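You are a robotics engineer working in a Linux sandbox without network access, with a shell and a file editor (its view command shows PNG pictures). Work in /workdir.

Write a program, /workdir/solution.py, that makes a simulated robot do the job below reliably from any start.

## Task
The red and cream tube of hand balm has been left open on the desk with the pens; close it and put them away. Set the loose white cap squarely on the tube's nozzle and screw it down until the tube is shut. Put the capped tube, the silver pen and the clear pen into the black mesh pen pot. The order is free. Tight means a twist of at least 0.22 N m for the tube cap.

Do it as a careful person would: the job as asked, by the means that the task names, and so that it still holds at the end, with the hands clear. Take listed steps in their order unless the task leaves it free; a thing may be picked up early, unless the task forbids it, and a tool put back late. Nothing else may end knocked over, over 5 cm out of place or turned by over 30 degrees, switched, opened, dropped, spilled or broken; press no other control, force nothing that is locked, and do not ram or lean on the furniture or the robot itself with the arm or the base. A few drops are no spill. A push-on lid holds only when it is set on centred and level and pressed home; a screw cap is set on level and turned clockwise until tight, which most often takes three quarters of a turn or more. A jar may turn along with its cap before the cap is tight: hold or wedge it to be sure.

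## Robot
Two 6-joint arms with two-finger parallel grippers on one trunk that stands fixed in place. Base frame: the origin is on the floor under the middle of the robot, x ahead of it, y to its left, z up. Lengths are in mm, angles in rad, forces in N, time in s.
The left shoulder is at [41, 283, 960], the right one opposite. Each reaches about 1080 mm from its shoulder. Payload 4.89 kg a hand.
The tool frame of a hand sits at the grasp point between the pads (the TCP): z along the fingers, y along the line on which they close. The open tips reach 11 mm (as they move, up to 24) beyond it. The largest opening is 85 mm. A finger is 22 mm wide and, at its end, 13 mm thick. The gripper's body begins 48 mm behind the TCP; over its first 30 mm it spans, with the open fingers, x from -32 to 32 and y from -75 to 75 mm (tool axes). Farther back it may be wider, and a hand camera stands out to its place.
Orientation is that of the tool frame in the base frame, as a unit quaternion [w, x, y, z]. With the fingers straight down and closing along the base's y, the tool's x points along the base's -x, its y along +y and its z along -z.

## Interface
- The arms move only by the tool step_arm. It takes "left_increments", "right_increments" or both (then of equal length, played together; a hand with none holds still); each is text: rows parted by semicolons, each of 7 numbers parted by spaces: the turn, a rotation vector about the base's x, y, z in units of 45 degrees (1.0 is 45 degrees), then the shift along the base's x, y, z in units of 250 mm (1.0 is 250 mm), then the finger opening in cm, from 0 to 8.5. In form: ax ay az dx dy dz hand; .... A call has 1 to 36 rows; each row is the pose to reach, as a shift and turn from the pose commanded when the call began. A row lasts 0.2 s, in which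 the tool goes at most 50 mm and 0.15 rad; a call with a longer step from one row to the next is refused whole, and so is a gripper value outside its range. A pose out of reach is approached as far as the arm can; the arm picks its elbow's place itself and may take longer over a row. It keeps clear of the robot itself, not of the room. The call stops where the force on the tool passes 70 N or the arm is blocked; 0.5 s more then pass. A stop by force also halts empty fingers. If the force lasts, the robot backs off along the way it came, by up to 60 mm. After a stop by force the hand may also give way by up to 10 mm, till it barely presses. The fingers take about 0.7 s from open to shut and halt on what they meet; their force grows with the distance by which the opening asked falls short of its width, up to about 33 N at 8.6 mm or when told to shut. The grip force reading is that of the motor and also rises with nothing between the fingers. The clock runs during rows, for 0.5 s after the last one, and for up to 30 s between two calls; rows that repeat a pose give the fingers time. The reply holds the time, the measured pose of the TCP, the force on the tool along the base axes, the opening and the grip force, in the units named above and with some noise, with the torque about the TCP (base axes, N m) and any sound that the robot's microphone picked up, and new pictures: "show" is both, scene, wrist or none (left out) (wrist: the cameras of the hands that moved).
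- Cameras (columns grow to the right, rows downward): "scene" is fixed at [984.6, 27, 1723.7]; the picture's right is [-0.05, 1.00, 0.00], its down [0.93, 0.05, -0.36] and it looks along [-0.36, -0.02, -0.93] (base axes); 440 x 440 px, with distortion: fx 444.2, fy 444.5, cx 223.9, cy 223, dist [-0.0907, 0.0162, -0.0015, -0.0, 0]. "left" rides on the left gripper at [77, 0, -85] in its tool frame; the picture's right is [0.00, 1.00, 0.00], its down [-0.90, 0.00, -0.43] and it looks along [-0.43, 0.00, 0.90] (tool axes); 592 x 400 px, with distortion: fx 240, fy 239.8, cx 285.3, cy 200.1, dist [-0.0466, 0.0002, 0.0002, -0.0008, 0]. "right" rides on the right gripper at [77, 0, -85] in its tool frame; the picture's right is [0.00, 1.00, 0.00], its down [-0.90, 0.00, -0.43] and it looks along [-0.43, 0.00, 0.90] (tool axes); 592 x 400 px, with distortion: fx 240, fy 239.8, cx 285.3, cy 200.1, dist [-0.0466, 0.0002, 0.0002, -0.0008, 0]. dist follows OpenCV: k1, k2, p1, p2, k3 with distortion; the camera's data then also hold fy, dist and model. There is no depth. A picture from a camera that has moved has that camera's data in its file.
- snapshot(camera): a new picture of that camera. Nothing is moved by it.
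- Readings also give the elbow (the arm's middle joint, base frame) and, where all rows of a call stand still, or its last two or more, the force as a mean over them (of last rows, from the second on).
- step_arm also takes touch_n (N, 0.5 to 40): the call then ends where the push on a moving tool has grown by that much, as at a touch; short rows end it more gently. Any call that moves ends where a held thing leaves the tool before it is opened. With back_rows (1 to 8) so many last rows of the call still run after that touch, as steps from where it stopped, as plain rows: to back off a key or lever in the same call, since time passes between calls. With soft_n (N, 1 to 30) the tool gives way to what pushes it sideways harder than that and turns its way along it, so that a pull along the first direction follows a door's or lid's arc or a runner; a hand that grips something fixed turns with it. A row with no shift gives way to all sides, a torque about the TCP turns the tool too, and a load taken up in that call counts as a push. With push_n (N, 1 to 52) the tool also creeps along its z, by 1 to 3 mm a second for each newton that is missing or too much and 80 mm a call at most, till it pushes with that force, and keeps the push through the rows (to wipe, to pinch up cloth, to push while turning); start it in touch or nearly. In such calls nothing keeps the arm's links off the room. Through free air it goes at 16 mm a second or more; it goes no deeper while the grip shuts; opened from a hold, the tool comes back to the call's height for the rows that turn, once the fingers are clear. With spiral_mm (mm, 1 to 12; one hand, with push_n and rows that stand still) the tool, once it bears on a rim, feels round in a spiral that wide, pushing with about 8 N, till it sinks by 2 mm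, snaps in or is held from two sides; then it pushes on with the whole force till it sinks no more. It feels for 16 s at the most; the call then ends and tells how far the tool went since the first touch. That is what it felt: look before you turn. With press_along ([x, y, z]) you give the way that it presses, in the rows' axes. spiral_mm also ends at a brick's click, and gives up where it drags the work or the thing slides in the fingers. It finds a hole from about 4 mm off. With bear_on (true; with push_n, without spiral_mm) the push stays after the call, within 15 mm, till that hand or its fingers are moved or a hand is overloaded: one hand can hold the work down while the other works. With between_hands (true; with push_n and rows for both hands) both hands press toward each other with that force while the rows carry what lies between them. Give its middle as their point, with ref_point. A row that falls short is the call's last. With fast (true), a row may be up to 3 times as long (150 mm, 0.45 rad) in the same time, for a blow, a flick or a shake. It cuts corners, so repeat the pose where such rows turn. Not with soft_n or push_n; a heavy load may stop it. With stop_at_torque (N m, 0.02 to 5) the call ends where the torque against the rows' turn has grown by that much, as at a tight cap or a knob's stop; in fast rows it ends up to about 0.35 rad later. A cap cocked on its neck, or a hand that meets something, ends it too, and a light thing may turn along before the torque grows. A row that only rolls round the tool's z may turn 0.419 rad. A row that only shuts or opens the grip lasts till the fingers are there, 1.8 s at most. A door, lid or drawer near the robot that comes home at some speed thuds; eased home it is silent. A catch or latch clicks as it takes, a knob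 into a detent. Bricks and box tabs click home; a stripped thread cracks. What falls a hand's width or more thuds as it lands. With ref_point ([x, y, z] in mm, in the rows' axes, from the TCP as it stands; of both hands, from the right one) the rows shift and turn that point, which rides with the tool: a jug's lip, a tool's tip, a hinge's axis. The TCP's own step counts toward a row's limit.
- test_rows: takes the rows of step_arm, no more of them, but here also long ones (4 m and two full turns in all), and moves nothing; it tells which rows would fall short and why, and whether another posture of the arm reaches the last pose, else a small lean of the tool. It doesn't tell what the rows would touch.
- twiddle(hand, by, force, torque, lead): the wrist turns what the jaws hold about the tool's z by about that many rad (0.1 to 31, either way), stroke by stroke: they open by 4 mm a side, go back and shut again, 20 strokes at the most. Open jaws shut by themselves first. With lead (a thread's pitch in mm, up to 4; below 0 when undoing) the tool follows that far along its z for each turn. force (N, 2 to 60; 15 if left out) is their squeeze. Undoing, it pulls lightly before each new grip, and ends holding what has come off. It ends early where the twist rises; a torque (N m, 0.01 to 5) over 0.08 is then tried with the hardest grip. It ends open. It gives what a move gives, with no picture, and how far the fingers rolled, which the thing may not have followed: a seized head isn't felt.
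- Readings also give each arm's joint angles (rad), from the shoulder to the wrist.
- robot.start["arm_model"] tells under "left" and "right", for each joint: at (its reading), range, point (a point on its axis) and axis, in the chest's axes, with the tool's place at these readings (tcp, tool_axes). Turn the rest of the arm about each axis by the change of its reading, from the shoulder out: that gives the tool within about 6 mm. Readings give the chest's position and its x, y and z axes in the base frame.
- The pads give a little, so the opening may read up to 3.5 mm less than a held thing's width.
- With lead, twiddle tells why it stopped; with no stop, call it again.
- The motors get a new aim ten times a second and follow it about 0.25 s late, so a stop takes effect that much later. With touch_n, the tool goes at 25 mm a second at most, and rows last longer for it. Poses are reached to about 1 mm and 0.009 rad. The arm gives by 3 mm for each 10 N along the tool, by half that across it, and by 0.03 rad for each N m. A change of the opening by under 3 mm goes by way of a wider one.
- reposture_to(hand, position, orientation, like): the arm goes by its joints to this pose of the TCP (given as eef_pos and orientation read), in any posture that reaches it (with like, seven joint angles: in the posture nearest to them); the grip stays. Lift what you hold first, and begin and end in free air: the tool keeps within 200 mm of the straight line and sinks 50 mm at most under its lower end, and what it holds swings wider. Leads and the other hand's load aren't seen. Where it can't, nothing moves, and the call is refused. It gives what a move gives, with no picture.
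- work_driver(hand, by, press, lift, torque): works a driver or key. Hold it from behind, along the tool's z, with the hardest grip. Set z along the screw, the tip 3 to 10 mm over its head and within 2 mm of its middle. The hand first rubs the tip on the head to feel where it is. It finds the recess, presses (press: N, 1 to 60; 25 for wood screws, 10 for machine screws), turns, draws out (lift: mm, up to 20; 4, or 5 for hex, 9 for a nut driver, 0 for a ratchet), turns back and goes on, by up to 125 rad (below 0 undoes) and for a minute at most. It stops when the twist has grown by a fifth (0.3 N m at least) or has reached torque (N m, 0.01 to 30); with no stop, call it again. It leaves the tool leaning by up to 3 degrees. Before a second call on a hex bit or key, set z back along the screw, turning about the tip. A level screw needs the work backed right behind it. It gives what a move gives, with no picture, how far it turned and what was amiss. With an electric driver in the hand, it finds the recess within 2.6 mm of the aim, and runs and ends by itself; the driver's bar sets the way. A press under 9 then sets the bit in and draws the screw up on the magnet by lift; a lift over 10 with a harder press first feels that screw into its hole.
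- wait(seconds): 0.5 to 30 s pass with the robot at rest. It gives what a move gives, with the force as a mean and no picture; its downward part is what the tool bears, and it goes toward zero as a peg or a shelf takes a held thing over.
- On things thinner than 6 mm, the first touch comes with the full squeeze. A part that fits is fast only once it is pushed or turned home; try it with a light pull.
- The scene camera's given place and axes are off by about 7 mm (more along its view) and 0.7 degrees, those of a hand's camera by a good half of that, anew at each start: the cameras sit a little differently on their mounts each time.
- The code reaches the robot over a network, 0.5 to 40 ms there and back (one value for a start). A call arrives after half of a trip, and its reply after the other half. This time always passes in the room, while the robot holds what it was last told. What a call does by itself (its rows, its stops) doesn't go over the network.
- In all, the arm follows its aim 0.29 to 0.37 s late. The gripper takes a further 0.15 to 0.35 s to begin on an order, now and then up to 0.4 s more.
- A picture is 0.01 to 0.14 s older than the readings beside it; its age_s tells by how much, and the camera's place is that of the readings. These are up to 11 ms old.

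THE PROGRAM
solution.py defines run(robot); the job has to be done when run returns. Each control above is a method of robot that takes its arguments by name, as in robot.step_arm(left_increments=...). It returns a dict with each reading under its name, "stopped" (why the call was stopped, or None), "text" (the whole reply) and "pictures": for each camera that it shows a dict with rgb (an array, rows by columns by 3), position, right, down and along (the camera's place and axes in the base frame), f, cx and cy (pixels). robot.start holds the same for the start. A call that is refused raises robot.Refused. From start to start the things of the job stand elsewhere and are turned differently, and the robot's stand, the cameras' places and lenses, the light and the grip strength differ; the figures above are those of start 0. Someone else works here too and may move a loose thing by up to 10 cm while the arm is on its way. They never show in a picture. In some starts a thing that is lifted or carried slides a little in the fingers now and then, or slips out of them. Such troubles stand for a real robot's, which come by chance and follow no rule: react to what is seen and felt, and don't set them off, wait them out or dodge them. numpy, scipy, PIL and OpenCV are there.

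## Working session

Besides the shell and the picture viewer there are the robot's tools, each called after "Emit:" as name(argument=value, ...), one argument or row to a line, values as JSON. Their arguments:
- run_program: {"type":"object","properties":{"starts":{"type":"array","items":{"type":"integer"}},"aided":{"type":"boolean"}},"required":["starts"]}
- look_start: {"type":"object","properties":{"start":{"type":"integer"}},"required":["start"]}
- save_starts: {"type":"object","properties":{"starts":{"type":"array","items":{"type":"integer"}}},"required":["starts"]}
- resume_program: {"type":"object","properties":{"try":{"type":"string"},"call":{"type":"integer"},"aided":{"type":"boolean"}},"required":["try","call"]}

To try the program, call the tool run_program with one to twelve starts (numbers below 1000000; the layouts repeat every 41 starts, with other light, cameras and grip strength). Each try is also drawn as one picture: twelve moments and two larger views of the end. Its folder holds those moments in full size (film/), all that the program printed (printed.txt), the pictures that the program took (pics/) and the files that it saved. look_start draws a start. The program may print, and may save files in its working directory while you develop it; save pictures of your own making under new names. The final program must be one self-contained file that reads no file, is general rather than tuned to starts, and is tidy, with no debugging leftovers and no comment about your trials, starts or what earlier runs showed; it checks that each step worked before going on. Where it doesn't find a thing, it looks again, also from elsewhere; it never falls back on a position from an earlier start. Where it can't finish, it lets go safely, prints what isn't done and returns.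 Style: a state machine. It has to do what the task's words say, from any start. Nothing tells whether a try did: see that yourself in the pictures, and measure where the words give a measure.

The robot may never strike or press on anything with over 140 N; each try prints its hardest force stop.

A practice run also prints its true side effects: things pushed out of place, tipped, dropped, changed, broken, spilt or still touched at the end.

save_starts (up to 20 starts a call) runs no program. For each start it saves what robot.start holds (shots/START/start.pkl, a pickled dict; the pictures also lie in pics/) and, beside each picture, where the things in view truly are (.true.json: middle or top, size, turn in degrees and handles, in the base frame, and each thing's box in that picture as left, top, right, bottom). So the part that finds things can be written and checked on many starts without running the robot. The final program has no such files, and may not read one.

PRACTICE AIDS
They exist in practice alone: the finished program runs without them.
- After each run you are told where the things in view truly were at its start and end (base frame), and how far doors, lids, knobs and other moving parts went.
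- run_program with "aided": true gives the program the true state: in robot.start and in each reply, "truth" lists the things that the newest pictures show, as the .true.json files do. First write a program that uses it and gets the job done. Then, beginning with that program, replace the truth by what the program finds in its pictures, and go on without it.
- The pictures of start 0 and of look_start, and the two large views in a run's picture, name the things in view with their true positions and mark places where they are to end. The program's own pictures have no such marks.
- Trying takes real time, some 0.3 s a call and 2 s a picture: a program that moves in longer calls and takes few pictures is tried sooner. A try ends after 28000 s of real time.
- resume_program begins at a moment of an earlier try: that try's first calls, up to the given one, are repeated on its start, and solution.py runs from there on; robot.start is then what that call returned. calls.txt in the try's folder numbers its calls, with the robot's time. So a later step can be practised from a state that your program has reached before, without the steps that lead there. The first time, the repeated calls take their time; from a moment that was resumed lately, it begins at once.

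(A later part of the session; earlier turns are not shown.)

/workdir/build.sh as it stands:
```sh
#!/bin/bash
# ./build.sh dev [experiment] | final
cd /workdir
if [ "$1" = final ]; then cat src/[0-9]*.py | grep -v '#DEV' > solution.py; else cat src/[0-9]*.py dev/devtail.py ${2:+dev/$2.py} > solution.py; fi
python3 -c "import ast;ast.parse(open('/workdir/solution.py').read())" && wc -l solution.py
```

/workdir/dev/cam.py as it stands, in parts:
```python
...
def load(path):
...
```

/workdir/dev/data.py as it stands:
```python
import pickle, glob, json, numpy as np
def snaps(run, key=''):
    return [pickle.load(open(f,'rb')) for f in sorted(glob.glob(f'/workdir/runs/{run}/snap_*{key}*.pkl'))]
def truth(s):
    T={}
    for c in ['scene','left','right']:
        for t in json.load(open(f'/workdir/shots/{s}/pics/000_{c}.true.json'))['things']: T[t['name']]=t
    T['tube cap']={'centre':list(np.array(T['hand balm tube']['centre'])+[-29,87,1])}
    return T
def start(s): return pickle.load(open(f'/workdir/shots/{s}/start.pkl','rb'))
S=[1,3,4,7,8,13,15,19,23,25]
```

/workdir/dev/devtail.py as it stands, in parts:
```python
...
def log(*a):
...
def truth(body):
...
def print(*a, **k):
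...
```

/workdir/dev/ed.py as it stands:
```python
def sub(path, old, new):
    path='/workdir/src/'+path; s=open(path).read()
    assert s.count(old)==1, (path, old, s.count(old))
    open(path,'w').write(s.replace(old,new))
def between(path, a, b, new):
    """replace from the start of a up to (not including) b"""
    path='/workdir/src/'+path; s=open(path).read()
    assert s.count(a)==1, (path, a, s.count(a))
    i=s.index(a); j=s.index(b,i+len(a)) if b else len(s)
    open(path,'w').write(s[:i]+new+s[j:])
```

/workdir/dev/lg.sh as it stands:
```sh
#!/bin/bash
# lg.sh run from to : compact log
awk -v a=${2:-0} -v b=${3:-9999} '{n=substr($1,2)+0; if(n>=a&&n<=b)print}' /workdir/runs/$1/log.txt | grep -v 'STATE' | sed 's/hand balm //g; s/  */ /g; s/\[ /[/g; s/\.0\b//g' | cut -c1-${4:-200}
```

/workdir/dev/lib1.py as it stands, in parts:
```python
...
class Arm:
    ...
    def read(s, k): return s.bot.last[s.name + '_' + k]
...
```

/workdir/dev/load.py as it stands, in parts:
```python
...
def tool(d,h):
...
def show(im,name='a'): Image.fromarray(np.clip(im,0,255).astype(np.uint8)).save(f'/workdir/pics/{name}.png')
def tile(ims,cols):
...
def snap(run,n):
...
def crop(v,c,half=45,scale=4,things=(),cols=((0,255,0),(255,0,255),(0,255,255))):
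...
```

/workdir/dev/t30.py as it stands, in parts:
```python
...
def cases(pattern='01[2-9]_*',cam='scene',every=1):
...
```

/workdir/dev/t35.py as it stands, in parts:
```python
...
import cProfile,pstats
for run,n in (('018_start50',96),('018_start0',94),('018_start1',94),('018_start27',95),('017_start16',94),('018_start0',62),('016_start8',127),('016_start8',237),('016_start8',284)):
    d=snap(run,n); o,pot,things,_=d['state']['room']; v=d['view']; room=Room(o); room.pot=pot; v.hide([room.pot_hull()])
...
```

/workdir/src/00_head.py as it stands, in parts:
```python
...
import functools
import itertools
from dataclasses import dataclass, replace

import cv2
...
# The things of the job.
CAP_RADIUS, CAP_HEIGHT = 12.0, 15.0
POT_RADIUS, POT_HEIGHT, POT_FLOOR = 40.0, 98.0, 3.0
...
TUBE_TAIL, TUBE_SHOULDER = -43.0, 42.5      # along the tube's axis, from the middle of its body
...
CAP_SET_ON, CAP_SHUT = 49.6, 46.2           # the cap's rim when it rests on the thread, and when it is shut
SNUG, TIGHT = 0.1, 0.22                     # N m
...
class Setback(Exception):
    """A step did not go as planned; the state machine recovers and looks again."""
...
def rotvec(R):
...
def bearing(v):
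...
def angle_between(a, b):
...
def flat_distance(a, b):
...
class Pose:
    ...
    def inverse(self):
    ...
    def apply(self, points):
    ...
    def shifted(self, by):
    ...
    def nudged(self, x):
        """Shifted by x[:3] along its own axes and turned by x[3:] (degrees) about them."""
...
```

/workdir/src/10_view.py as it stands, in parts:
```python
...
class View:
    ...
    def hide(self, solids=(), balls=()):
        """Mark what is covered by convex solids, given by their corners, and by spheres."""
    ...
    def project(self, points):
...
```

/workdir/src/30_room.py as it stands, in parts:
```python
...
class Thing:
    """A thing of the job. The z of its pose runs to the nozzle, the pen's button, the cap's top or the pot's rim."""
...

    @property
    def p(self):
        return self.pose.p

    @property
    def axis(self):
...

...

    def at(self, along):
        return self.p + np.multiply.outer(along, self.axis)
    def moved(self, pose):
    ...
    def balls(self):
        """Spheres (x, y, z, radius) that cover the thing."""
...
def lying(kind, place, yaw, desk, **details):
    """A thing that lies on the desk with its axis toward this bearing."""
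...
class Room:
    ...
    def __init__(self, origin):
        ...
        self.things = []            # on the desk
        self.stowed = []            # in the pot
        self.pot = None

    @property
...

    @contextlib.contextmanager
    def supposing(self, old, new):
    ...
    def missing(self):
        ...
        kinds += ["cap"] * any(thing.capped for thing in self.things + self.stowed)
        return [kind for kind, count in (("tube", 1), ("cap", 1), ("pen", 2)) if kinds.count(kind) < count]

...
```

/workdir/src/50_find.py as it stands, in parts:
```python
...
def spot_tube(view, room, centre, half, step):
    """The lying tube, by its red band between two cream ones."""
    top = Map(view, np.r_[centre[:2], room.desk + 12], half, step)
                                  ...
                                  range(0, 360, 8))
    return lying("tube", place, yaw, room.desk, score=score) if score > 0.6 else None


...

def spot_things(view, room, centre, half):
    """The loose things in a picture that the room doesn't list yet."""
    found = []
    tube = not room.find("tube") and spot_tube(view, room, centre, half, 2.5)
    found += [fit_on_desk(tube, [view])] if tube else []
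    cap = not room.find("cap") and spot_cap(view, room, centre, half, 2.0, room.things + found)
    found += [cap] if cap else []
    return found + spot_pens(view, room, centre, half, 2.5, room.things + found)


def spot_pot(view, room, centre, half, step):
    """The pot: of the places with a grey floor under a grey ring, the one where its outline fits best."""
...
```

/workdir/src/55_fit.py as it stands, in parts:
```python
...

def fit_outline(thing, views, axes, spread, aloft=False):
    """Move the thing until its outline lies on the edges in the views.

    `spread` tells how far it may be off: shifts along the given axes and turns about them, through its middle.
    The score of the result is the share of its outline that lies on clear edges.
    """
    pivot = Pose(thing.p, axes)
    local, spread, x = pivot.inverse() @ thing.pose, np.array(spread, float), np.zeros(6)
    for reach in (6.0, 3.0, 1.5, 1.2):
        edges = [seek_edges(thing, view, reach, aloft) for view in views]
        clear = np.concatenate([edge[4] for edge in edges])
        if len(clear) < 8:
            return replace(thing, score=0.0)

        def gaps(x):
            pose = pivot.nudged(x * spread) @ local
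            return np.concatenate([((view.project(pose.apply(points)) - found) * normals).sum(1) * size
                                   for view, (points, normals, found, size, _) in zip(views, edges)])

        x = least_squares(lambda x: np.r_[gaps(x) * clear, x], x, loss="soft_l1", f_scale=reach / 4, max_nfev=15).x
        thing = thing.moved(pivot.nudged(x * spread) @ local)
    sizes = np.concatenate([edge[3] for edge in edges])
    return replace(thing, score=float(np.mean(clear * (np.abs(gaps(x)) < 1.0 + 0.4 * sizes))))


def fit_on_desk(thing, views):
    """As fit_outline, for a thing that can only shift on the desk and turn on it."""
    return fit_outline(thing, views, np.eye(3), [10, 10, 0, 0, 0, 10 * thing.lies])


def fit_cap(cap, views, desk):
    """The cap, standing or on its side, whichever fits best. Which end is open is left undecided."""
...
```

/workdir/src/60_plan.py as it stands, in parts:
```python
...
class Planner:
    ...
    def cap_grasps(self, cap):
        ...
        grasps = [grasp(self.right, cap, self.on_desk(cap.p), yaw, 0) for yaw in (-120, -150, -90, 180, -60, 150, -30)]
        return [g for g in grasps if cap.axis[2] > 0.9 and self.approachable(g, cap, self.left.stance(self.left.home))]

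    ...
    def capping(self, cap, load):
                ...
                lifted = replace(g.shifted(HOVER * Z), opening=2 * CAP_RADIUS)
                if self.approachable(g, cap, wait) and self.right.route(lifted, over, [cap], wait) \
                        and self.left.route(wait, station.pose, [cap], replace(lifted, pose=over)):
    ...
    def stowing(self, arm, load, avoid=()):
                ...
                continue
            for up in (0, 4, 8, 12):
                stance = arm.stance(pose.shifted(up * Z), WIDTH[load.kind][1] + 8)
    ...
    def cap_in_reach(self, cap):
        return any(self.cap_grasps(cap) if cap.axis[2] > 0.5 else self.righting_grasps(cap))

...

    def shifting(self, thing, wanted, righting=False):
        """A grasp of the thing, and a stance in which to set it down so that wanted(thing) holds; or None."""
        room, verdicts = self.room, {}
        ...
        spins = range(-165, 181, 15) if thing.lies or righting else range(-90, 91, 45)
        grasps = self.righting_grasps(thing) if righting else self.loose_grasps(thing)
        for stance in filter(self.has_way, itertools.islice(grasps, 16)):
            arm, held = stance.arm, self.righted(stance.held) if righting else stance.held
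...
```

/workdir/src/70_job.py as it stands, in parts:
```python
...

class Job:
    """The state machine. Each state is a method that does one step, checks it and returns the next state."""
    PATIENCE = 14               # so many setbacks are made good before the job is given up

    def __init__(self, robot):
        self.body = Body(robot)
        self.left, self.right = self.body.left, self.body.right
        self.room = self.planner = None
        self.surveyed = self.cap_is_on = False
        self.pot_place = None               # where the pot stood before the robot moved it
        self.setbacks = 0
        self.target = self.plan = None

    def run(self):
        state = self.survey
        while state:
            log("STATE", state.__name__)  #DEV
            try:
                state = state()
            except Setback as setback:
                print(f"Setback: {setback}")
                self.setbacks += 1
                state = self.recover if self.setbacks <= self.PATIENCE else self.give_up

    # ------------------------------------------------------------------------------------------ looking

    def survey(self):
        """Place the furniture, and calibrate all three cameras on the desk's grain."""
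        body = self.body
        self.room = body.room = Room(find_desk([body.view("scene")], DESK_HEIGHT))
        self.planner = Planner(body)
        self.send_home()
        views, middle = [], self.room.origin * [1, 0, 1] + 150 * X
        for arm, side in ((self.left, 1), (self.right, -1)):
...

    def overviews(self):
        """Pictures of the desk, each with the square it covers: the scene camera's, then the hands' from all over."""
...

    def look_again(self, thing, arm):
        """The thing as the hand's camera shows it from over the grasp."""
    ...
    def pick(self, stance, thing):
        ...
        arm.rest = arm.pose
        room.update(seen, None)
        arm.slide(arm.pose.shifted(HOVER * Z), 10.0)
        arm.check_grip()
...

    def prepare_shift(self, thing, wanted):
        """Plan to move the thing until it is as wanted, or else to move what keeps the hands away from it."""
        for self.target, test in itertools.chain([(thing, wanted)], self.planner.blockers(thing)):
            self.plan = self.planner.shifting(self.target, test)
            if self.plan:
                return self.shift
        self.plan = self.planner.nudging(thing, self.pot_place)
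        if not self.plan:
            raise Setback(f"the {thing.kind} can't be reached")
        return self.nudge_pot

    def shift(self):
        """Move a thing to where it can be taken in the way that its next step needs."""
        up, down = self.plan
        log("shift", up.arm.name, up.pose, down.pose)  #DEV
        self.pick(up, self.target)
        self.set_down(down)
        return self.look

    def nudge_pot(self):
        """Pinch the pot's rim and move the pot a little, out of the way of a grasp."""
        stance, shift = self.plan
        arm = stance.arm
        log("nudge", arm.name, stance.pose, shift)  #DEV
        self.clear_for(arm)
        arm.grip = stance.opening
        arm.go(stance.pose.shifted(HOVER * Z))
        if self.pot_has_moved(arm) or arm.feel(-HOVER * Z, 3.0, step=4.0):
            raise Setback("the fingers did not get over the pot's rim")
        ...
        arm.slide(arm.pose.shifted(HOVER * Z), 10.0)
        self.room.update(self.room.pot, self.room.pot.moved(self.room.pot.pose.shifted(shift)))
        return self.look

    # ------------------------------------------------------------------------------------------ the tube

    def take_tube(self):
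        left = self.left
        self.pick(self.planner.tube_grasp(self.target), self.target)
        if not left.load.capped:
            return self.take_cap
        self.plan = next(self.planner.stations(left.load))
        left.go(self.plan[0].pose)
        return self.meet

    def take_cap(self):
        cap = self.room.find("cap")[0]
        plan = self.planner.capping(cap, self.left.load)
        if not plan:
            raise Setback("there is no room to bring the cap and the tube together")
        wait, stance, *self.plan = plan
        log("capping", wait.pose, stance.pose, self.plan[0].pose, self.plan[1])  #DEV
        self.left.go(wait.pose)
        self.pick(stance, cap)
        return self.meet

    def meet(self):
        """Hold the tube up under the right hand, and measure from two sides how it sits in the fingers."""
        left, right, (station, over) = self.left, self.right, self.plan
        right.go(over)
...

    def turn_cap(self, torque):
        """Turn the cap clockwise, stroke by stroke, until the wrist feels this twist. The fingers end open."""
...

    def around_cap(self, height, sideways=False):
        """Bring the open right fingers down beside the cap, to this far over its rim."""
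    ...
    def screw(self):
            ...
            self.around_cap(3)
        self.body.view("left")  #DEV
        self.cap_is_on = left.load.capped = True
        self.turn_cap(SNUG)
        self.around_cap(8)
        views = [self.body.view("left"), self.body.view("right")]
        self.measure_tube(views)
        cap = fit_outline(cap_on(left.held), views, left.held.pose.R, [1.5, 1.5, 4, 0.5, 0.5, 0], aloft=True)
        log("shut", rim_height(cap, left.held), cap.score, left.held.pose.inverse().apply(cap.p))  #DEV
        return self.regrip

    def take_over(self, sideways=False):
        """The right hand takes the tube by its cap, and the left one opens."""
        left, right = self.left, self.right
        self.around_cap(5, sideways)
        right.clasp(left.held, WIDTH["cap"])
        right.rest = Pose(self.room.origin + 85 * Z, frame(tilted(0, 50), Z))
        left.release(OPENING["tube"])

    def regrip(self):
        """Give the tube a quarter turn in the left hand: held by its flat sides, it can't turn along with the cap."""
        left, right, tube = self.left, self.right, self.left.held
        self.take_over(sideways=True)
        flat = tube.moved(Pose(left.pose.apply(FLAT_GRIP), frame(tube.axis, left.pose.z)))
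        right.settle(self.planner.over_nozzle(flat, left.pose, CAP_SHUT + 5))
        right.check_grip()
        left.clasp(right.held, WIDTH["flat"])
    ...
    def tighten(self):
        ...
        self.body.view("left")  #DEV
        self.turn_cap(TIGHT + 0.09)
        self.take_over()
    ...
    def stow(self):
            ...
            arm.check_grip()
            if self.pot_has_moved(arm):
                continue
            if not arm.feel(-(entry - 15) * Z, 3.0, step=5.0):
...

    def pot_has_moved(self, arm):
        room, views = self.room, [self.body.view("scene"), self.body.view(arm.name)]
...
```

```bash
cd /workdir/dev; cp ../src/55_fit.py /tmp/55_old.py; python3 - <<'E'
from ed import *
between('55_fit.py','def fit_outline(','def fit_on_desk(','''def fit_outline(thing, views, axes, spread, aloft=False):
    """Move the thing until its outline lies on the edges in the views.

    `spread` tells how far it may be off: shifts along the given axes and turns about them, through its middle.
    The score of the result is the share of its outline that lies on clear edges.
    """
    pivot, steps = Pose(thing.p, axes), np.diag(spread)[np.flatnonzero(spread)]
    local, x, ones = pivot.inverse() @ thing.pose, np.zeros(len(steps)), np.eye(len(steps))
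    for reach in (6.0, 3.0, 1.5, 1.2):
        edges = [seek_edges(thing, view, reach, aloft) for view in views]
        sizes, clear = (np.concatenate([edge[k] for edge in edges]) for k in (3, 4))
        if len(clear) < 8:
            return replace(thing, score=0.0)

        def gaps(x):
            pose = pivot.nudged(x @ steps) @ local
            return sizes * np.concatenate([((view.project(pose.apply(points)) - found) * normals).sum(1)
                                           for view, (points, normals, found, _, _) in zip(views, edges)])

        first, change = gaps(x), 0 * x
        slopes = np.column_stack([(gaps(x + 0.01 * one) - first) / 0.01 for one in ones])
        for _ in range(8):                  # least squares, weighted anew each time against stray edges
            weights = clear ** 2 / np.hypot(1, clear * (first + slopes @ change) * 4 / reach)
            pull = 1 / np.hypot(1, (x + change) * 4 / reach)
            change = -np.linalg.solve(slopes.T * weights @ slopes + np.diag(pull), slopes.T * weights @ first + pull * x)
        x = x + change
        thing = thing.moved(pivot.nudged(x @ steps) @ local)
    return replace(thing, score=float(np.mean(clear * (np.abs(gaps(x)) < 1.0 + 0.4 * sizes))))


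''')
E
cat > t36.py <<'E'
from load import *
new=fit_outline
ns=dict(globals()); exec(open('/tmp/55_old.py').read(),ns); old=ns['fit_outline']
for run,ns_,what in (('016_start3',(115,116),'left'),('016_start2',(98,99),'left'),('016_start3',(119,120),'right'),('016_start7',(81,82),'right')):
    ds=[snap(run,n) for n in ns_]; th=ds[0][what]; R=tool(ds[0],what).R
    sp=[5,1,4,2,6,2] if what=='left' else [4,0.1,4,0.3,1,0]
    for f in (old,new):
        t=time.time(); r=f(th,[d['view'] for d in ds],R,sp,True); print(run,(r.p-th.p).round(2),rotvec(r.pose.R@th.pose.R.T).round(3),round(r.score,2),round(time.time()-t,3))
E
python3 t36.py; sed -i "s/,('016_start8',127),('016_start8',237),('016_start8',284)/,('016_start8',127)/; s/('018_start0',62),//" t35.py; python3 t35.py | cut -c1-150 | grep -v "^$" | head -24
```

```text
016_start3 [ 0.76 -1.27 -0.35] [-0.01 -0.01  0.01] 0.8 0.217
016_start3 [ 0.76 -1.24 -0.36] [-0.01 -0.01  0.01] 0.78 0.122
016_start2 [ 0.49 -0.27 -5.18] [ 0.02 -0.    0.01] 0.8 0.266
016_start2 [ 0.56 -0.36 -5.23] [ 0.02 -0.01  0.  ] 0.8 0.115
016_start3 [-0.1  -0.69  0.38] [ 0. -0.  0.] 0.88 0.146
016_start3 [-0.1  -0.69  0.38] [ 0. -0.  0.] 0.88 0.053
016_start7 [-0.1  -0.32  0.35] [ 0. -0.  0.] 0.79 0.122
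016_start7 [-0.1  -0.32  0.35] [ 0. -0.  0.] 0.79 0.058
018_start50 96 (array([778., 176., 760.]), 0.97, np.float32(1.06), np.False_) 1.03 0.6
018_start0 94 (array([780., 231., 760.]), 0.92, np.float32(0.74), np.False_) 0.82 1.73
018_start1 94 (array([782., 176., 761.]), 1.0, np.float32(0.95), np.False_) 0.82 1.49
018_start27 95 (array([880., 181., 760.]), 0.89, np.float32(0.76), np.False_) 0.73 1.16
017_start16 94 (array([880., 132., 760.]), 1.0, np.float32(0.81), np.False_) 0.85 0.74
016_start8 127 (array([832., 105., 765.]), 0.97, np.float32(1.3), np.True_) 0.83 0.71
         282731 function calls in 1.568 seconds
   Ordered by: cumulative time
   List reduced from 167 to 12 due to restriction <12>
   ncalls  tottime  percall  cumtime  percall filename:lineno(function)
        5    0.000    0.000    1.570    0.314 /workdir/src/55_fit.py:148(fit_cap)
       40    0.001    0.000    1.562    0.039 /workdir/src/55_fit.py:143(fit_on_desk)
       40    0.118    0.003    1.559    0.039 /workdir/src/55_fit.py:113(fit_outline)
        5    0.000    0.000    1.358    0.272 {built-in method builtins.max}
       40    0.000    0.000    1.357    0.034 /workdir/src/55_fit.py:151(<genexpr>)
      160    0.160    0.001    1.082    0.007 /workdir/src/55_fit.py:81(seek_edges)
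     1620    0.206    0.000    0.304    0.000 /workdir/src/10_view.py:30(project)
      660    0.030    0.000    0.230    0.000 /workdir/src/55_fit.py:127(gaps)
      160    0.002    0.000    0.194    0.001 /workdir/src/55_fit.py:72(outline)
      160    0.005    0.000    0.189    0.001 /workdir/src/55_fit.py:45(cylinder_outline)
```

```bash
cd /workdir/dev; cat > t37.py <<'E'
from load import *
ims=[]
for run in ('016_start2','016_start7','016_start9','014_start1','014_start4','014_start16'):
    fs=sorted(glob.glob(f'/workdir/runs/{run}/snap_*.pkl')); n=int(fs[-1].split('snap_')[1][:3]); d=snap(run,n)
    pot=d['state']['room'][1]; print(run,d['cam'],[(t['name'][:6],(np.array(t['centre'])-pot.p).round(),t['tilt']) for t in d['truth'] if t['name'] in('silver pen','clear pen','tube cap')])
    ims.append(crop(d['view'],pot.at(100),half=100,scale=1) if d['cam']!='scene' else crop(d['view'],pot.at(100),half=50,scale=2))
    n=max(int(f.split('snap_')[1][:3]) for f in fs if 'scene' in f); d=snap(run,n); ims.append(crop(d['view'],pot.at(90),half=50,scale=2))
show(tile(ims[0::2]+ims[1::2],6))
E
python3 t37.py
```

```text
016_start2 right [('silver', array([17., 19., 71.]), 94), ('clear ', array([ 21., -17.,  78.]), 80), ('tube c', array([-22.,  -8.,  98.]), 12)]
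016_start7 right [('silver', array([ 20., -18.,  79.]), 92), ('clear ', array([18., 20., 76.]), 87), ('tube c', array([-22.,  -6.,  98.]), 12)]
016_start9 right [('silver', array([20., 12., 71.]), 77), ('clear ', array([ 21., -19.,  77.]), 78), ('tube c', array([-24.,  -3.,  99.]), 10)]
014_start1 left [('silver', array([-2., -6., 63.]), 102), ('clear ', array([23., -9., 78.]), 85)]
014_start4 left [('silver', array([18., 19., 72.]), 79), ('clear ', array([ 48., 250.,   5.]), 0)]
014_start16 left [('silver', array([22.,  1., 71.]), 82), ('clear ', array([ 22., -19.,  79.]), 87)]
```

View /workdir/pics/a.png

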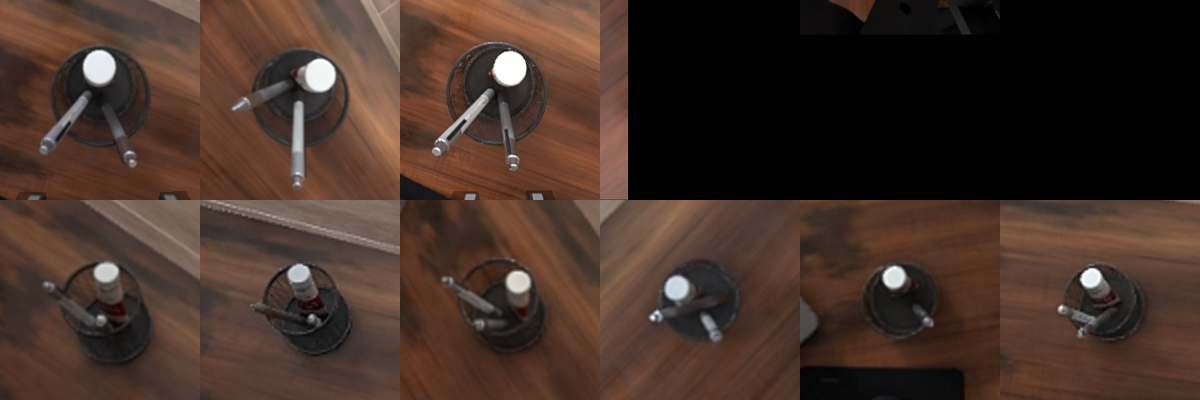

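```bash
cd /workdir/dev; ./lg.sh 016_start7 120 999 140 | grep "\] pen\|lowered\|take"; python3 - <<'E'
from load import *
ims=[]
run='016_start7'
for l in open(f'/workdir/runs/{run}/log.txt'):
    if '] pen <' in l:
        n=int(l[1:].split()[0]); d=snap(run,n); o=d['state']['room'][0]
        T=[t for t in d['truth'] if t['name'].endswith(' pen')]
        p=np.array([float(x) for x in l.split('[')[2].split(']')[0].split()]); ax=float(l.split(' ax ')[1].split('/')[0])
        pen=lying('pen',p,ax,o[2],length=155); rgb,seen,al,ac=pen_strip(pen,d['view'],12.0)
        ims.append(rgb[:,70:-70]*1.2); print(n,ax,[(t['name'],t['yaw']) for t in T if flat_distance(t['centre'],p)<20])
A=tile(ims,2)
fs=sorted(glob.glob(f'/workdir/runs/{run}/snap_*.pkl')); n=int(fs[-1].split('snap_')[1][:3]); d=snap(run,n); pot=d['state']['room'][1]
show(tile([A,crop(d['view'],pot.at(100),half=100,scale=1.8)],2)[:360,:1100])
E
```

```text
[122 299s] pen <pen [891.7 218. 757. ] ax -119/90 s 1.00 L158> -0.8971141
[122 299s] take left ([864.8 169.3 778.7] z 61/26 x 61)
[141 339s] pen <pen [850.4 288. 757. ] ax -110/90 s 1.00 L161> -1.0300612
[141 339s] take left ([830.9 234.5 778.7] z 70/26 x 70)
[160 382s] pen <pen [847. 71.4 757. ] ax -73/90 s 1.00 L160> -0.60799503
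[183 440s] pen <pen [854.1 102.6 757. ] ax -105/90 s 1.00 L162> -0.412493
[183 440s] take left ([840.3 50.3 778.5] z 75/18 x 75)
[202 476s] lowered [0.1 0. -0.4]
[209 496s] pen <pen [958.6 45.4 757. ] ax -24/90 s 1.00 L150> -1.1000473
[234 550s] pen <pen [909.3 49.2 757. ] ax 90/90 s 1.00 L149> 0.047269225
[234 550s] take left ([909.1 100.1 778.7] z -90/26 x -90)
[256 598s] pen <pen [937.9 52.1 757. ] ax 84/90 s 1.00 L148> 0.23375297
[256 598s] take left ([943.2 102.5 778.7] z -96/26 x -96)
[275 640s] lowered [-1.4 0.1 0.7]
122 -119.0 [('clear pen', -119.0)]
141 -110.0 [('clear pen', -110.0)]
160 -73.0 [('clear pen', -74.0)]
183 -105.0 [('clear pen', -105.0)]
209 -24.0 [('silver pen', -24.0)]
234 90.0 [('silver pen', -90.0)]
256 84.0 [('silver pen', -96.0)]
```

View /workdir/pics/a.png

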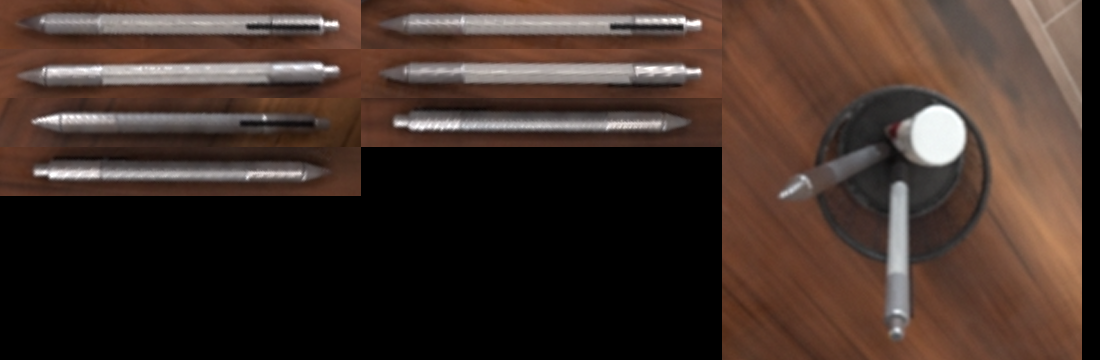

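```bash
cd /workdir/dev; python3 - <<'E'
from ed import *
between('70_job.py','class Job:','    # ------------------------------------------------------------------------------------------ looking','''class Job:
    """The state machine. Each state is a method that does one step, checks it and returns the next state."""
    PATIENCE = 45               # so many setbacks are made good before the job is given up
    STUCK, HOPELESS = 3, 8      # after so much trouble at one place a thing is moved elsewhere, or left for later

    def __init__(self, robot):
        self.body = Body(robot)
        self.left, self.right = self.body.left, self.body.right
        self.room = self.planner = None
        self.surveyed = self.searched = False
        self.setbacks = self.searches = 0
        self.pot_place = None       # where the pot stood before the robot moved it
        self.target = None          # the thing that is being worked on, as it lay on the desk
        self.plan = None            # what one state has planned for the next
        self.troubles = []          # the targets of past setbacks and shifts

    def run(self):
        state = self.survey
        while state:
            log("STATE", state.__name__)  #DEV
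            try:
                state = state()
            except Setback as setback:
                print(f"Setback: {setback}.")
                self.setbacks += 1
                self.troubles += [self.target] if self.target else []
                self.target = None
                state = self.recover if self.setbacks <= self.PATIENCE else self.give_up

    def trouble_at(self, thing):
        return sum(past.kind == thing.kind and flat_distance(past.p, thing.p) < 25 for past in self.troubles)

''')
between('70_job.py','    def overviews(self):','    def look_again(','''    def view_from(self, stance):
        self.clear_for(stance.arm)
        stance.arm.go(stance.pose)
        return self.body.view(stance.arm.name)

    def overviews(self):
        """Pictures of the desk, each with the square it covers: the scene camera's, then the hands' from all over."""
        room = self.room
        yield self.body.view("scene"), room.origin + [200, 80, 0], 460
        for x, y in ((120, -230), (290, -100), (120, 0), (290, 120), (120, 210), (170, 380)):
            place = room.origin + [x, y, 0]
            for stance in itertools.islice(self.planner.lookouts(place, 340), 1):
                yield self.view_from(stance), place, 220

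    def look(self, everywhere=False):
        """Find the pot and what is still on the desk."""
        room, pot = self.room, None
        self.send_home()
        self.target, room.things = None, []
        for view, centre, half in self.overviews():
            pot = pot or self.find_pot(view, centre, half)
            if pot:
                view.hide([room.pot_hull()])
                room.things += spot_things(view, room, centre, half)
                if not room.missing() and not everywhere:
                    break
        log("seen", room.pot, *room.things, room.missing())  #DEV
        if not pot:
            raise Setback("the pot is not to be seen")
        return self.choose

    def find_pot(self, view, centre, half):
        pot = spot_pot(view, self.room, centre, half, 2.5)
        if pot:
            self.room.update(self.room.pot, pot)
            if self.pot_place is None or flat_distance(pot.p, self.pot_place) > POT_PLAY + 8:
                self.pot_place = pot.p
        return pot

    def search(self):
        """Go over the whole desk before the end. If something isn't done, give it a fresh start."""
        self.searches += 1
        if self.undone():
            self.troubles, self.room.phantoms = [], []
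        state = self.look(everywhere=True)
        self.searched = True
        return state

    def choose(self):
        """Decide on the next step from what is on the desk: the tube, then the pens, but what gives trouble last."""
        room, steps = self.room, []
        for tube in room.find("tube"):
            if self.trouble_at(tube) < self.HOPELESS:
                steps += [(tube, self.reach_tube)] if tube.capped else [(c, self.inspect_cap) for c in room.find("cap")]
        pens = sorted(room.find("pen"), key=lambda pen: pen.p[0] - 400 * min(pen.score, 0.3))
        steps += [(pen, self.inspect_pen) for pen in pens]
        steps = [step for step in steps if self.trouble_at(step[0]) < self.HOPELESS]
        if steps:
            self.target, state = min(steps, key=lambda step: self.trouble_at(step[0]) // self.STUCK)
            self.searched = False
            return state
        return self.finish if self.searched and (self.searches > 2 or not self.undone()) else self.search

    def not_there(self, rough):
        self.room.phantoms.append(rough)
        return Setback(f"a close look shows no {rough.kind} where one seemed to be")

    def inspect_cap(self):
        """Look at the cap from close by, and again from a side if need be, to learn which way up it is."""
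        room, planner, rough = self.room, self.planner, self.target
        cap, way, views, sights = rough, -Z, [], []
        for _ in range(3):
            fresh = (stance for stance in planner.lookouts(cap.p, 170, [cap.p], way)
                     if all(angle_between(cap.p - stance.pose.apply(CAMERA), sight) > 25 for sight in sights))
            for stance in itertools.islice(fresh, 1):
                views.append(self.view_from(stance))
                sights.append(cap.p - views[-1].pose.p)
            cap = fit_cap(cap, views, room.desk) if views else cap
            faced = face_cap(cap, views)
            log("cap", cap, faced, face_cap.debug[-2:], truth(self.body))  #DEV
            if cap.score < 0.55:
                raise self.not_there(rough)
            if faced and (len(views) > 1 or angle_between(sights[0], -Z) < 20):
                break
            way = (np.copysign(1, cap.axis[0]) * cap.axis if cap.lies else X) - Z
        self.target = cap = faced or cap
        room.update(rough, cap)
        if cap.upright and planner.cap_grasps(cap) and self.trouble_at(cap) < self.STUCK:
            return self.reach_tube
        self.plan = not cap.upright and planner.shifting(cap, planner.cap_in_reach, self.trouble_at(cap), righting=True)
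        return self.shift if self.plan else self.prepare_shift(cap, planner.cap_in_reach)

    def reach_tube(self):
        self.target = tube = self.room.find("tube")[0]
        if self.planner.tube_in_reach(tube) and self.trouble_at(tube) < self.STUCK:
            return self.take_tube
        return self.prepare_shift(tube, self.planner.tube_in_reach)

    def inspect_pen(self):
        """Look at the pen from close by, to learn where its ends are and which of them is the tip."""
        room, planner, rough = self.room, self.planner, self.target
        for stance in itertools.islice(planner.lookouts(rough.p, 230, rough.at([-85, 0, 85])), 0, 9, 4):
            pen = measure_pen(rough, self.view_from(stance), room.desk)
            log("pen", pen, measure_pen.debug[1] if pen else None)  #DEV
            if pen:
                room.update(rough, pen)
                self.target, self.plan = pen, self.trouble_at(pen) < self.STUCK and planner.pen_grasp(pen)
                return self.take_pen if self.plan else self.prepare_shift(pen, planner.pen_grasp)
        raise self.not_there(rough)

''')
between('70_job.py','    def prepare_shift(','    def nudge_pot(','''    def prepare_shift(self, thing, wanted):
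        """Plan to move the thing until it is as wanted, or else to move what keeps the hands away from it."""
        def better(moved):
            return self.trouble_at(moved) < 2 and wanted(moved)

        for target, test in itertools.chain([(thing, better)], self.planner.blockers(thing)):
            self.plan = self.trouble_at(target) < self.HOPELESS and self.planner.shifting(target, test, self.trouble_at(target))
            if self.plan:
                self.target = target
                return self.shift
        self.plan = self.planner.nudging(thing, self.pot_place)
        if not self.plan:
            raise Setback(f"the {thing.kind} can't be reached")
        return self.nudge_pot

    def shift(self):
        """Move or turn a thing so that it can be taken in the way that its next step needs."""
        up, down = self.plan
        log("shift", up.arm.name, up.pose, down.pose)  #DEV
        self.pick(up, self.target)
        self.set_down(down)
        self.troubles.append(self.target)
        return self.look

''')
sub('70_job.py','''        self.room.update(self.room.pot, self.room.pot.moved(self.room.pot.pose.shifted(shift)))
        return self.look''','''        self.room.update(self.room.pot, self.room.pot.moved(self.room.pot.pose.shifted(shift)))
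        self.troubles.append(self.target)
        return self.look''')
sub('70_job.py','if self.pot_has_moved(arm) or arm.feel','if self.pot_has_moved() or arm.feel')
sub('70_job.py','''        room.update(seen, None)
''','''        room.take(seen)
''')
between('70_job.py','    def take_tube(self):','    def meet(self):','''    def take_tube(self):
        left = self.left
        self.pick(self.planner.tube_grasp(self.target), self.target)
        if not left.load.capped:
            return self.take_cap
        self.plan = next(self.planner.stations(left.load), None)
        if not self.plan:
            raise Setback("there is no room to hold the tube up")
        left.go(self.plan[0].pose)
        return self.meet

    def take_cap(self):
        self.target = cap = self.room.find("cap")[0]
        plan = self.planner.capping(cap, self.left.load)
        if not plan:
            raise Setback("there is no room to bring the cap and the tube together")
        wait, stance, *self.plan = plan
        log("capping", wait.pose, stance.pose, self.plan[0].pose, self.plan[1])  #DEV
        self.left.go(wait.pose)
        self.pick(stance, cap)
        return self.meet

''')
between('70_job.py','    def turn_cap(','    def around_cap(','''    def turn_cap(self, torque, enough):
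        """Turn the cap clockwise, stroke by stroke, up to this torque or until the fingers slip. They end open."""
        self.right.load, self.right.grip = None, 36.0
        for _ in range(3):
            stopped = self.body.call("twiddle", hand="right", by=7.0, force=15, torque=torque, lead=3.2)["stopped"] or ""
            log("twiddle", stopped, self.body.readings.get("fingers rolled"), self.body.readings.get("strokes"), self.left.opening, truth(self.body))  #DEV
            self.left.check_grip()
            slipped_at = re.search(r"about ([\\d.]+) N m", stopped)
            if "torque asked" in stopped or slipped_at and float(slipped_at[1]) >= enough:
                return
        raise Setback("the cap did not get tight")

''')
between('70_job.py','        self.body.view("left")  #DEV\n        self.cap_is_on','    def take_over(','''        self.body.view("left")  #DEV
        left.load.capped = True
        self.turn_cap(SNUG, SNUG / 2)
        self.around_cap(8)
        views = [self.body.view("left"), self.body.view("right")]
        self.measure_tube(views)
        cap = fit_outline(cap_on(left.held), views, left.held.pose.R, [1.5, 1.5, 4, 0.5, 0.5, 0], aloft=True)
        log("shut", rim_height(cap, left.held), cap.score, left.held.pose.inverse().apply(cap.p))  #DEV
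        if cap.score < 0.4:
            raise Setback("the cap is not on the tube")
        return self.regrip if rim_height(cap, left.held) < CAP_SHUT + 1.2 else self.unscrew

    def unscrew(self):
        """Take off a cap that has stuck half way, so that it can be set on anew."""
        left, right = self.left, self.right
        self.around_cap(5)
        self.body.call("twiddle", hand="right", by=-9.0, force=25, lead=-3.2)
        log("unscrew", self.body.reply["text"][:300], truth(self.body))  #DEV
        if right.opening < 2 * CAP_RADIUS + 3:
            right.grip, left.load.capped = 0.0, False
            right.hold(Thing("cap", Pose(right.pose.apply([0, 0, tip_reach(2 * CAP_RADIUS) - 5]), left.held.pose.R)))
            right.slide(right.pose.shifted(20 * left.held.axis), 5.0)
        raise Setback("the cap has stuck before the tube was shut")

''')
sub('70_job.py','self.turn_cap(TIGHT + 0.09)','self.turn_cap(TIGHT + 0.09, TIGHT + 0.02)')
sub('70_job.py','''            if self.pot_has_moved(arm):
                continue''','''            if self.pot_has_moved():
                continue''')
between('70_job.py','    def pot_has_moved(',None,'''    def pot_has_moved(self):
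        room, views = self.room, [self.body.view(camera) for camera in ("scene", "left", "right")]
        for view, arm in itertools.product(views, (self.left, self.right)):
            view.hide(balls=arm.held.balls() if arm.load else ())
        before, pot = room.pot, fit_on_desk(room.pot, views)
        log("pot", room.pot, pot, [round(fit_on_desk(room.pot, [v]).score, 2) for v in views])  #DEV
        if pot.score < 0.4 or flat_distance(pot.p, before.p) > 4:
            if not any(self.find_pot(view, before.p, 180) for view in views):
                raise Setback("the pot is no longer where it was")
        return flat_distance(room.pot.p, before.p) > 4

    # ------------------------------------------------------------------------------------------ the end

    def recover(self):
        if not self.surveyed:
            return self.survey
        self.empty_hands()
        return self.look

    def empty_hands(self):
        """Back the hands off, put down what they still hold, and send them home."""
        self.body.call("wait", seconds=1.0)
        for arm in (self.right, self.left):
            if not arm.holds:
                if arm.load and self.room.catches(arm.held):
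                    self.room.stowed.append(self.planner.in_pot(arm.load, bearing(arm.held.axis), 15, 0))
                arm.release(max(arm.grip, min(arm.opening + 14, 85), 24))
            self.back_off(arm)
        for last_resort, arm in itertools.product((False, True), (self.right, self.left)):
            stance = arm.load and self.planner.laying(arm)
            if stance:
                self.set_down(stance)
            elif arm.load and last_resort:
                arm.feel((self.room.desk - arm.pose.p[2]) * Z, 3.0, step=4.0)
                arm.release(OPENING[arm.load.kind])
                self.back_off(arm)
            if not arm.load and (last_resort or arm.route(arm.stance(), arm.home)):
                arm.go(arm.home)

    @staticmethod
    def back_off(arm):
        """Lift a hand off whatever it is at."""
        def gap(stance):
            return min(stance.gap(beside=arm.other.stance().balls()), arm.MARGIN)

        if gap(arm.stance()) < arm.MARGIN:
            best = max((arm.stance().shifted(way) for way in (HOVER * Z, 110 * Z, -HOVER * arm.pose.z)), key=gap)
            arm.play(arm.line(arm.pose, best.pose, 10.0), touch_n=15)

    def undone(self):
        if not self.surveyed:
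            return ["the desk could not be surveyed"]
        left_over = [f"a {thing.kind} is still on the desk" for thing in self.room.things]
        return left_over + [f"a {kind} was not found and is not known to be in the pot" for kind in self.room.missing()]

    def finish(self):
        self.send_home()
        for stance in itertools.islice(self.planner.lookouts(self.room.pot.p + 80 * Z, 220), 0, 1):  #DEV
            stance.arm.go(stance.pose); self.body.view(stance.arm.name); stance.arm.go(stance.arm.home)  #DEV
        self.report()

    def give_up(self):
        """Let go safely, as far as that can be done."""
        for _ in range(3 * self.surveyed):
            with contextlib.suppress(Setback):
                self.empty_hands()
        self.report()

    def report(self):
        undone = self.undone()
        print(f"Not done: {'; '.join(undone)}." if undone else "Done: the shut tube and both pens are in the pot.")


def run(robot):
    Job(robot).run()
''')
sub('00_head.py','import itertools\n','import itertools\nimport re\n')
sub('30_room.py','''    def at(self, along):''','''    @property
    def upright(self):
        return self.axis[2] > 0.5

    def at(self, along):''')
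sub('30_room.py','''        self.stowed = []            # in the pot
''','''        self.stowed = []            # in the pot
        self.phantoms = []          # seen from afar, but not from close by
''')
sub('30_room.py','''    @contextlib.contextmanager''','''    def take(self, thing):
        """A hand has this thing; so it is not in the pot, if it was thought to be."""
        self.update(thing, None)
        self.phantoms = []
        alike = [other for other in self.stowed if other.kind == thing.kind]
        if len(alike) >= COUNT[thing.kind]:
            self.stowed = [other for other in self.stowed if other is not alike[-1]]

    def catches(self, thing):
        """Whether a pen or the shut tube, dropped from there, falls into the pot."""
        foot = thing.at(TUBE_TAIL if thing.capped else -thing.length / 2)
        return (thing.capped or thing.kind == "pen") and thing.upright and flat_distance(foot, self.pot.p) < POT_RADIUS

    @contextlib.contextmanager''')
sub('30_room.py','''for kind, count in (("tube", 1), ("cap", 1), ("pen", 2)) if''','''for kind, count in COUNT.items() if''')
sub('00_head.py','''CAP_RADIUS, CAP_HEIGHT =''','''COUNT = {"tube": 1, "cap": 1, "pen": 2}
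CAP_RADIUS, CAP_HEIGHT =''')
sub('60_plan.py','''    def shifting(self, thing, wanted, righting=False):
        """A grasp of the thing, and a stance in which to set it down so that wanted(thing) holds; or None."""''','''    def shifting(self, thing, wanted, attempt=0, righting=False):
        """A grasp of the thing, and a stance in which to set it down so that wanted(thing) holds; or None.

        Later attempts begin with other grasps.
        """''')
sub('60_plan.py','''        grasps = self.righting_grasps(thing) if righting else self.loose_grasps(thing)
        for stance in filter(self.has_way, itertools.islice(grasps, 16)):''','''        grasps = list(itertools.islice(self.righting_grasps(thing) if righting else self.loose_grasps(thing), 16))
        first = 3 * max(attempt - 1, 0) % max(len(grasps), 1)
        for stance in filter(self.has_way, grasps[first:] + grasps[:first]):''')
sub('60_plan.py','if cap.axis[2] > 0.5 else self.righting','if cap.upright else self.righting')
sub('60_plan.py','if cap.axis[2] > 0.9 and self.approachable','if self.approachable')
sub('60_plan.py','''            for up in (0, 4, 8, 12):''','''            for up in (2, 5, 9, 13):''')
between('50_find.py','def spot_things(','def spot_pot(','''def spot_things(view, room, centre, half):
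    """The loose things in a picture that the room doesn't list yet."""
    found = [] if room.find("tube") else [spot_tube(view, room, centre, half, 2.5)]
    known = room.things + room.phantoms + [thing for thing in found if thing]
    if not any(thing.capped or thing.kind == "cap" for thing in known + room.stowed if thing not in room.phantoms):
        found.append(spot_cap(view, room, centre, half, 2.0, known))
    found = [thing for thing in found if thing]
    return found + spot_pens(view, room, centre, half, 2.5, known + found)


''')
sub('50_find.py','''    return lying("tube", place, yaw, room.desk, score=score) if score > 0.6 else None
''','''    if score < 0.6:
        return None
    tube = fit_on_desk(lying("tube", place, yaw, room.desk), [view])
    cap = fit_outline(cap_on(tube), [view], tube.pose.R, [1, 0, 2, 0, 0, 0])
    spot_tube.debug = (tube.score, cap.score, rim_height(cap, tube), whiteness(view, cap))  #DEV
    if cap.score > 0.6:
        tube = fit_on_desk(replace(tube, capped=True), [view])
    return tube if tube.score > 0.5 else None
''')
sub('50_find.py','''    """The lying tube, by its red band between two cream ones."""''','''    """The lying tube, by its red band between two cream ones, and whether it has its cap on."""''')
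E
cat > t38.py <<'E'
from t30 import *
import collections
seen=collections.Counter()
for run,n,d,T in cases('01[2-9]_*'):
    st=d['state']; tt=T.get('hand balm tube')
    if st['left'] or st['right'] or not tt or tt['tilt']<70: continue
    o,pot,things,stowed=st['room']; room=Room(o); v=d['view']
    capped=any(t.capped for t in things)
    seen[run,capped]+=1
    if seen[run,capped]>2: continue
    tube=spot_tube(v,room,np.array(tt['centre']),80,2.5); print(capped,run[4:],n,np.round(spot_tube.debug,2),tube and round(tube.score,2))
E
python3 t38.py | sort | awk '/True/{print} /False/{print $5,$0}' | sort -rn | awk '/True/{print} /False/{if(++c<=8)print}'
```

```text
0.96 False start27 64 [ 0.96  0.22 36.9   1.13] 0.96
0.96 False start27 30 [ 0.96  0.22 36.86  1.12] 0.96
0.92 False start66 50 [ 0.92  0.32 36.61  1.32] 0.92
0.92 False start16 62 [ 0.92  0.27 36.92  1.23] 0.92
0.91 False start9 52 [ 0.91  0.22 36.6   1.25] 0.91
0.91 False start9 39 [ 0.91  0.22 36.6   1.23] 0.91
0.91 False start9 31 [ 0.91  0.22 36.64  1.23] 0.91
0.91 False start9 31 [ 0.91  0.22 36.63  1.24] 0.91
```

```bash
cd /workdir/dev; sed -i "s/    capped=any(t.capped for t in things)/    capped=run=='016_start3' and n>150 or run=='014_start25' and n in(104,)/" t38.py; python3 t38.py > /tmp/o.txt; grep True /tmp/o.txt; grep False /tmp/o.txt | tr -d '[]' | sort -k5 -rn | head -5; ls -d ../runs/0* | wc -l
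```

```text
True start25 104 [ 0.84  0.97 45.07  0.92] 0.98
True start3 153 [ 0.74  1.   45.08  1.21] 0.98
True start3 156 [ 0.74  1.   45.1   1.2 ] 0.98
False start50 29  0.79  0.71 26.59  1.33 0.85
False start50 62  0.79  0.65 27.95  1.34 0.85
False start25 28  0.9   0.59 29.44  1.3  0.9
False start25 49  0.9   0.56 29.97  1.33 0.9
False start4 46  0.85  0.46 33.74  1.27 0.85
39
```

```bash
cd /workdir/dev; python3 - <<'E'
from ed import *
between('50_find.py','    cap = fit_outline(cap_on(tube), [view]','    return tube if tube.score','''    if measure_rim(tube, [view]):
        tube = fit_on_desk(replace(tube, capped=True), [view])
''')
sub('55_fit.py','''def fit_cap(cap''','''def measure_rim(tube, views, aloft=False):
    """Where the rim of the cap is on the tube's axis, or None if the tube has no cap on."""
    cap = fit_outline(cap_on(tube), views, tube.pose.R, [1.5, 1.5 * aloft, 3, 0, 0, 0], aloft)
    log("rim", rim_height(cap, tube), cap.score, tube.pose.inverse().apply(cap.p)) if aloft else 0  #DEV
    return rim_height(cap, tube) if cap.score > 0.5 and rim_height(cap, tube) > TUBE_SHOULDER else None


def fit_cap(cap''')
between('70_job.py','        cap = fit_outline(cap_on(left.held)','    def unscrew(','''        rim = measure_rim(left.held, views, aloft=True)
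        if not rim:
            raise Setback("the cap is not on the tube")
        return self.regrip if rim < CAP_SHUT + 1.2 else self.unscrew

''')
E
cd ..; ./build.sh dev
```

```text
2098 solution.py
```

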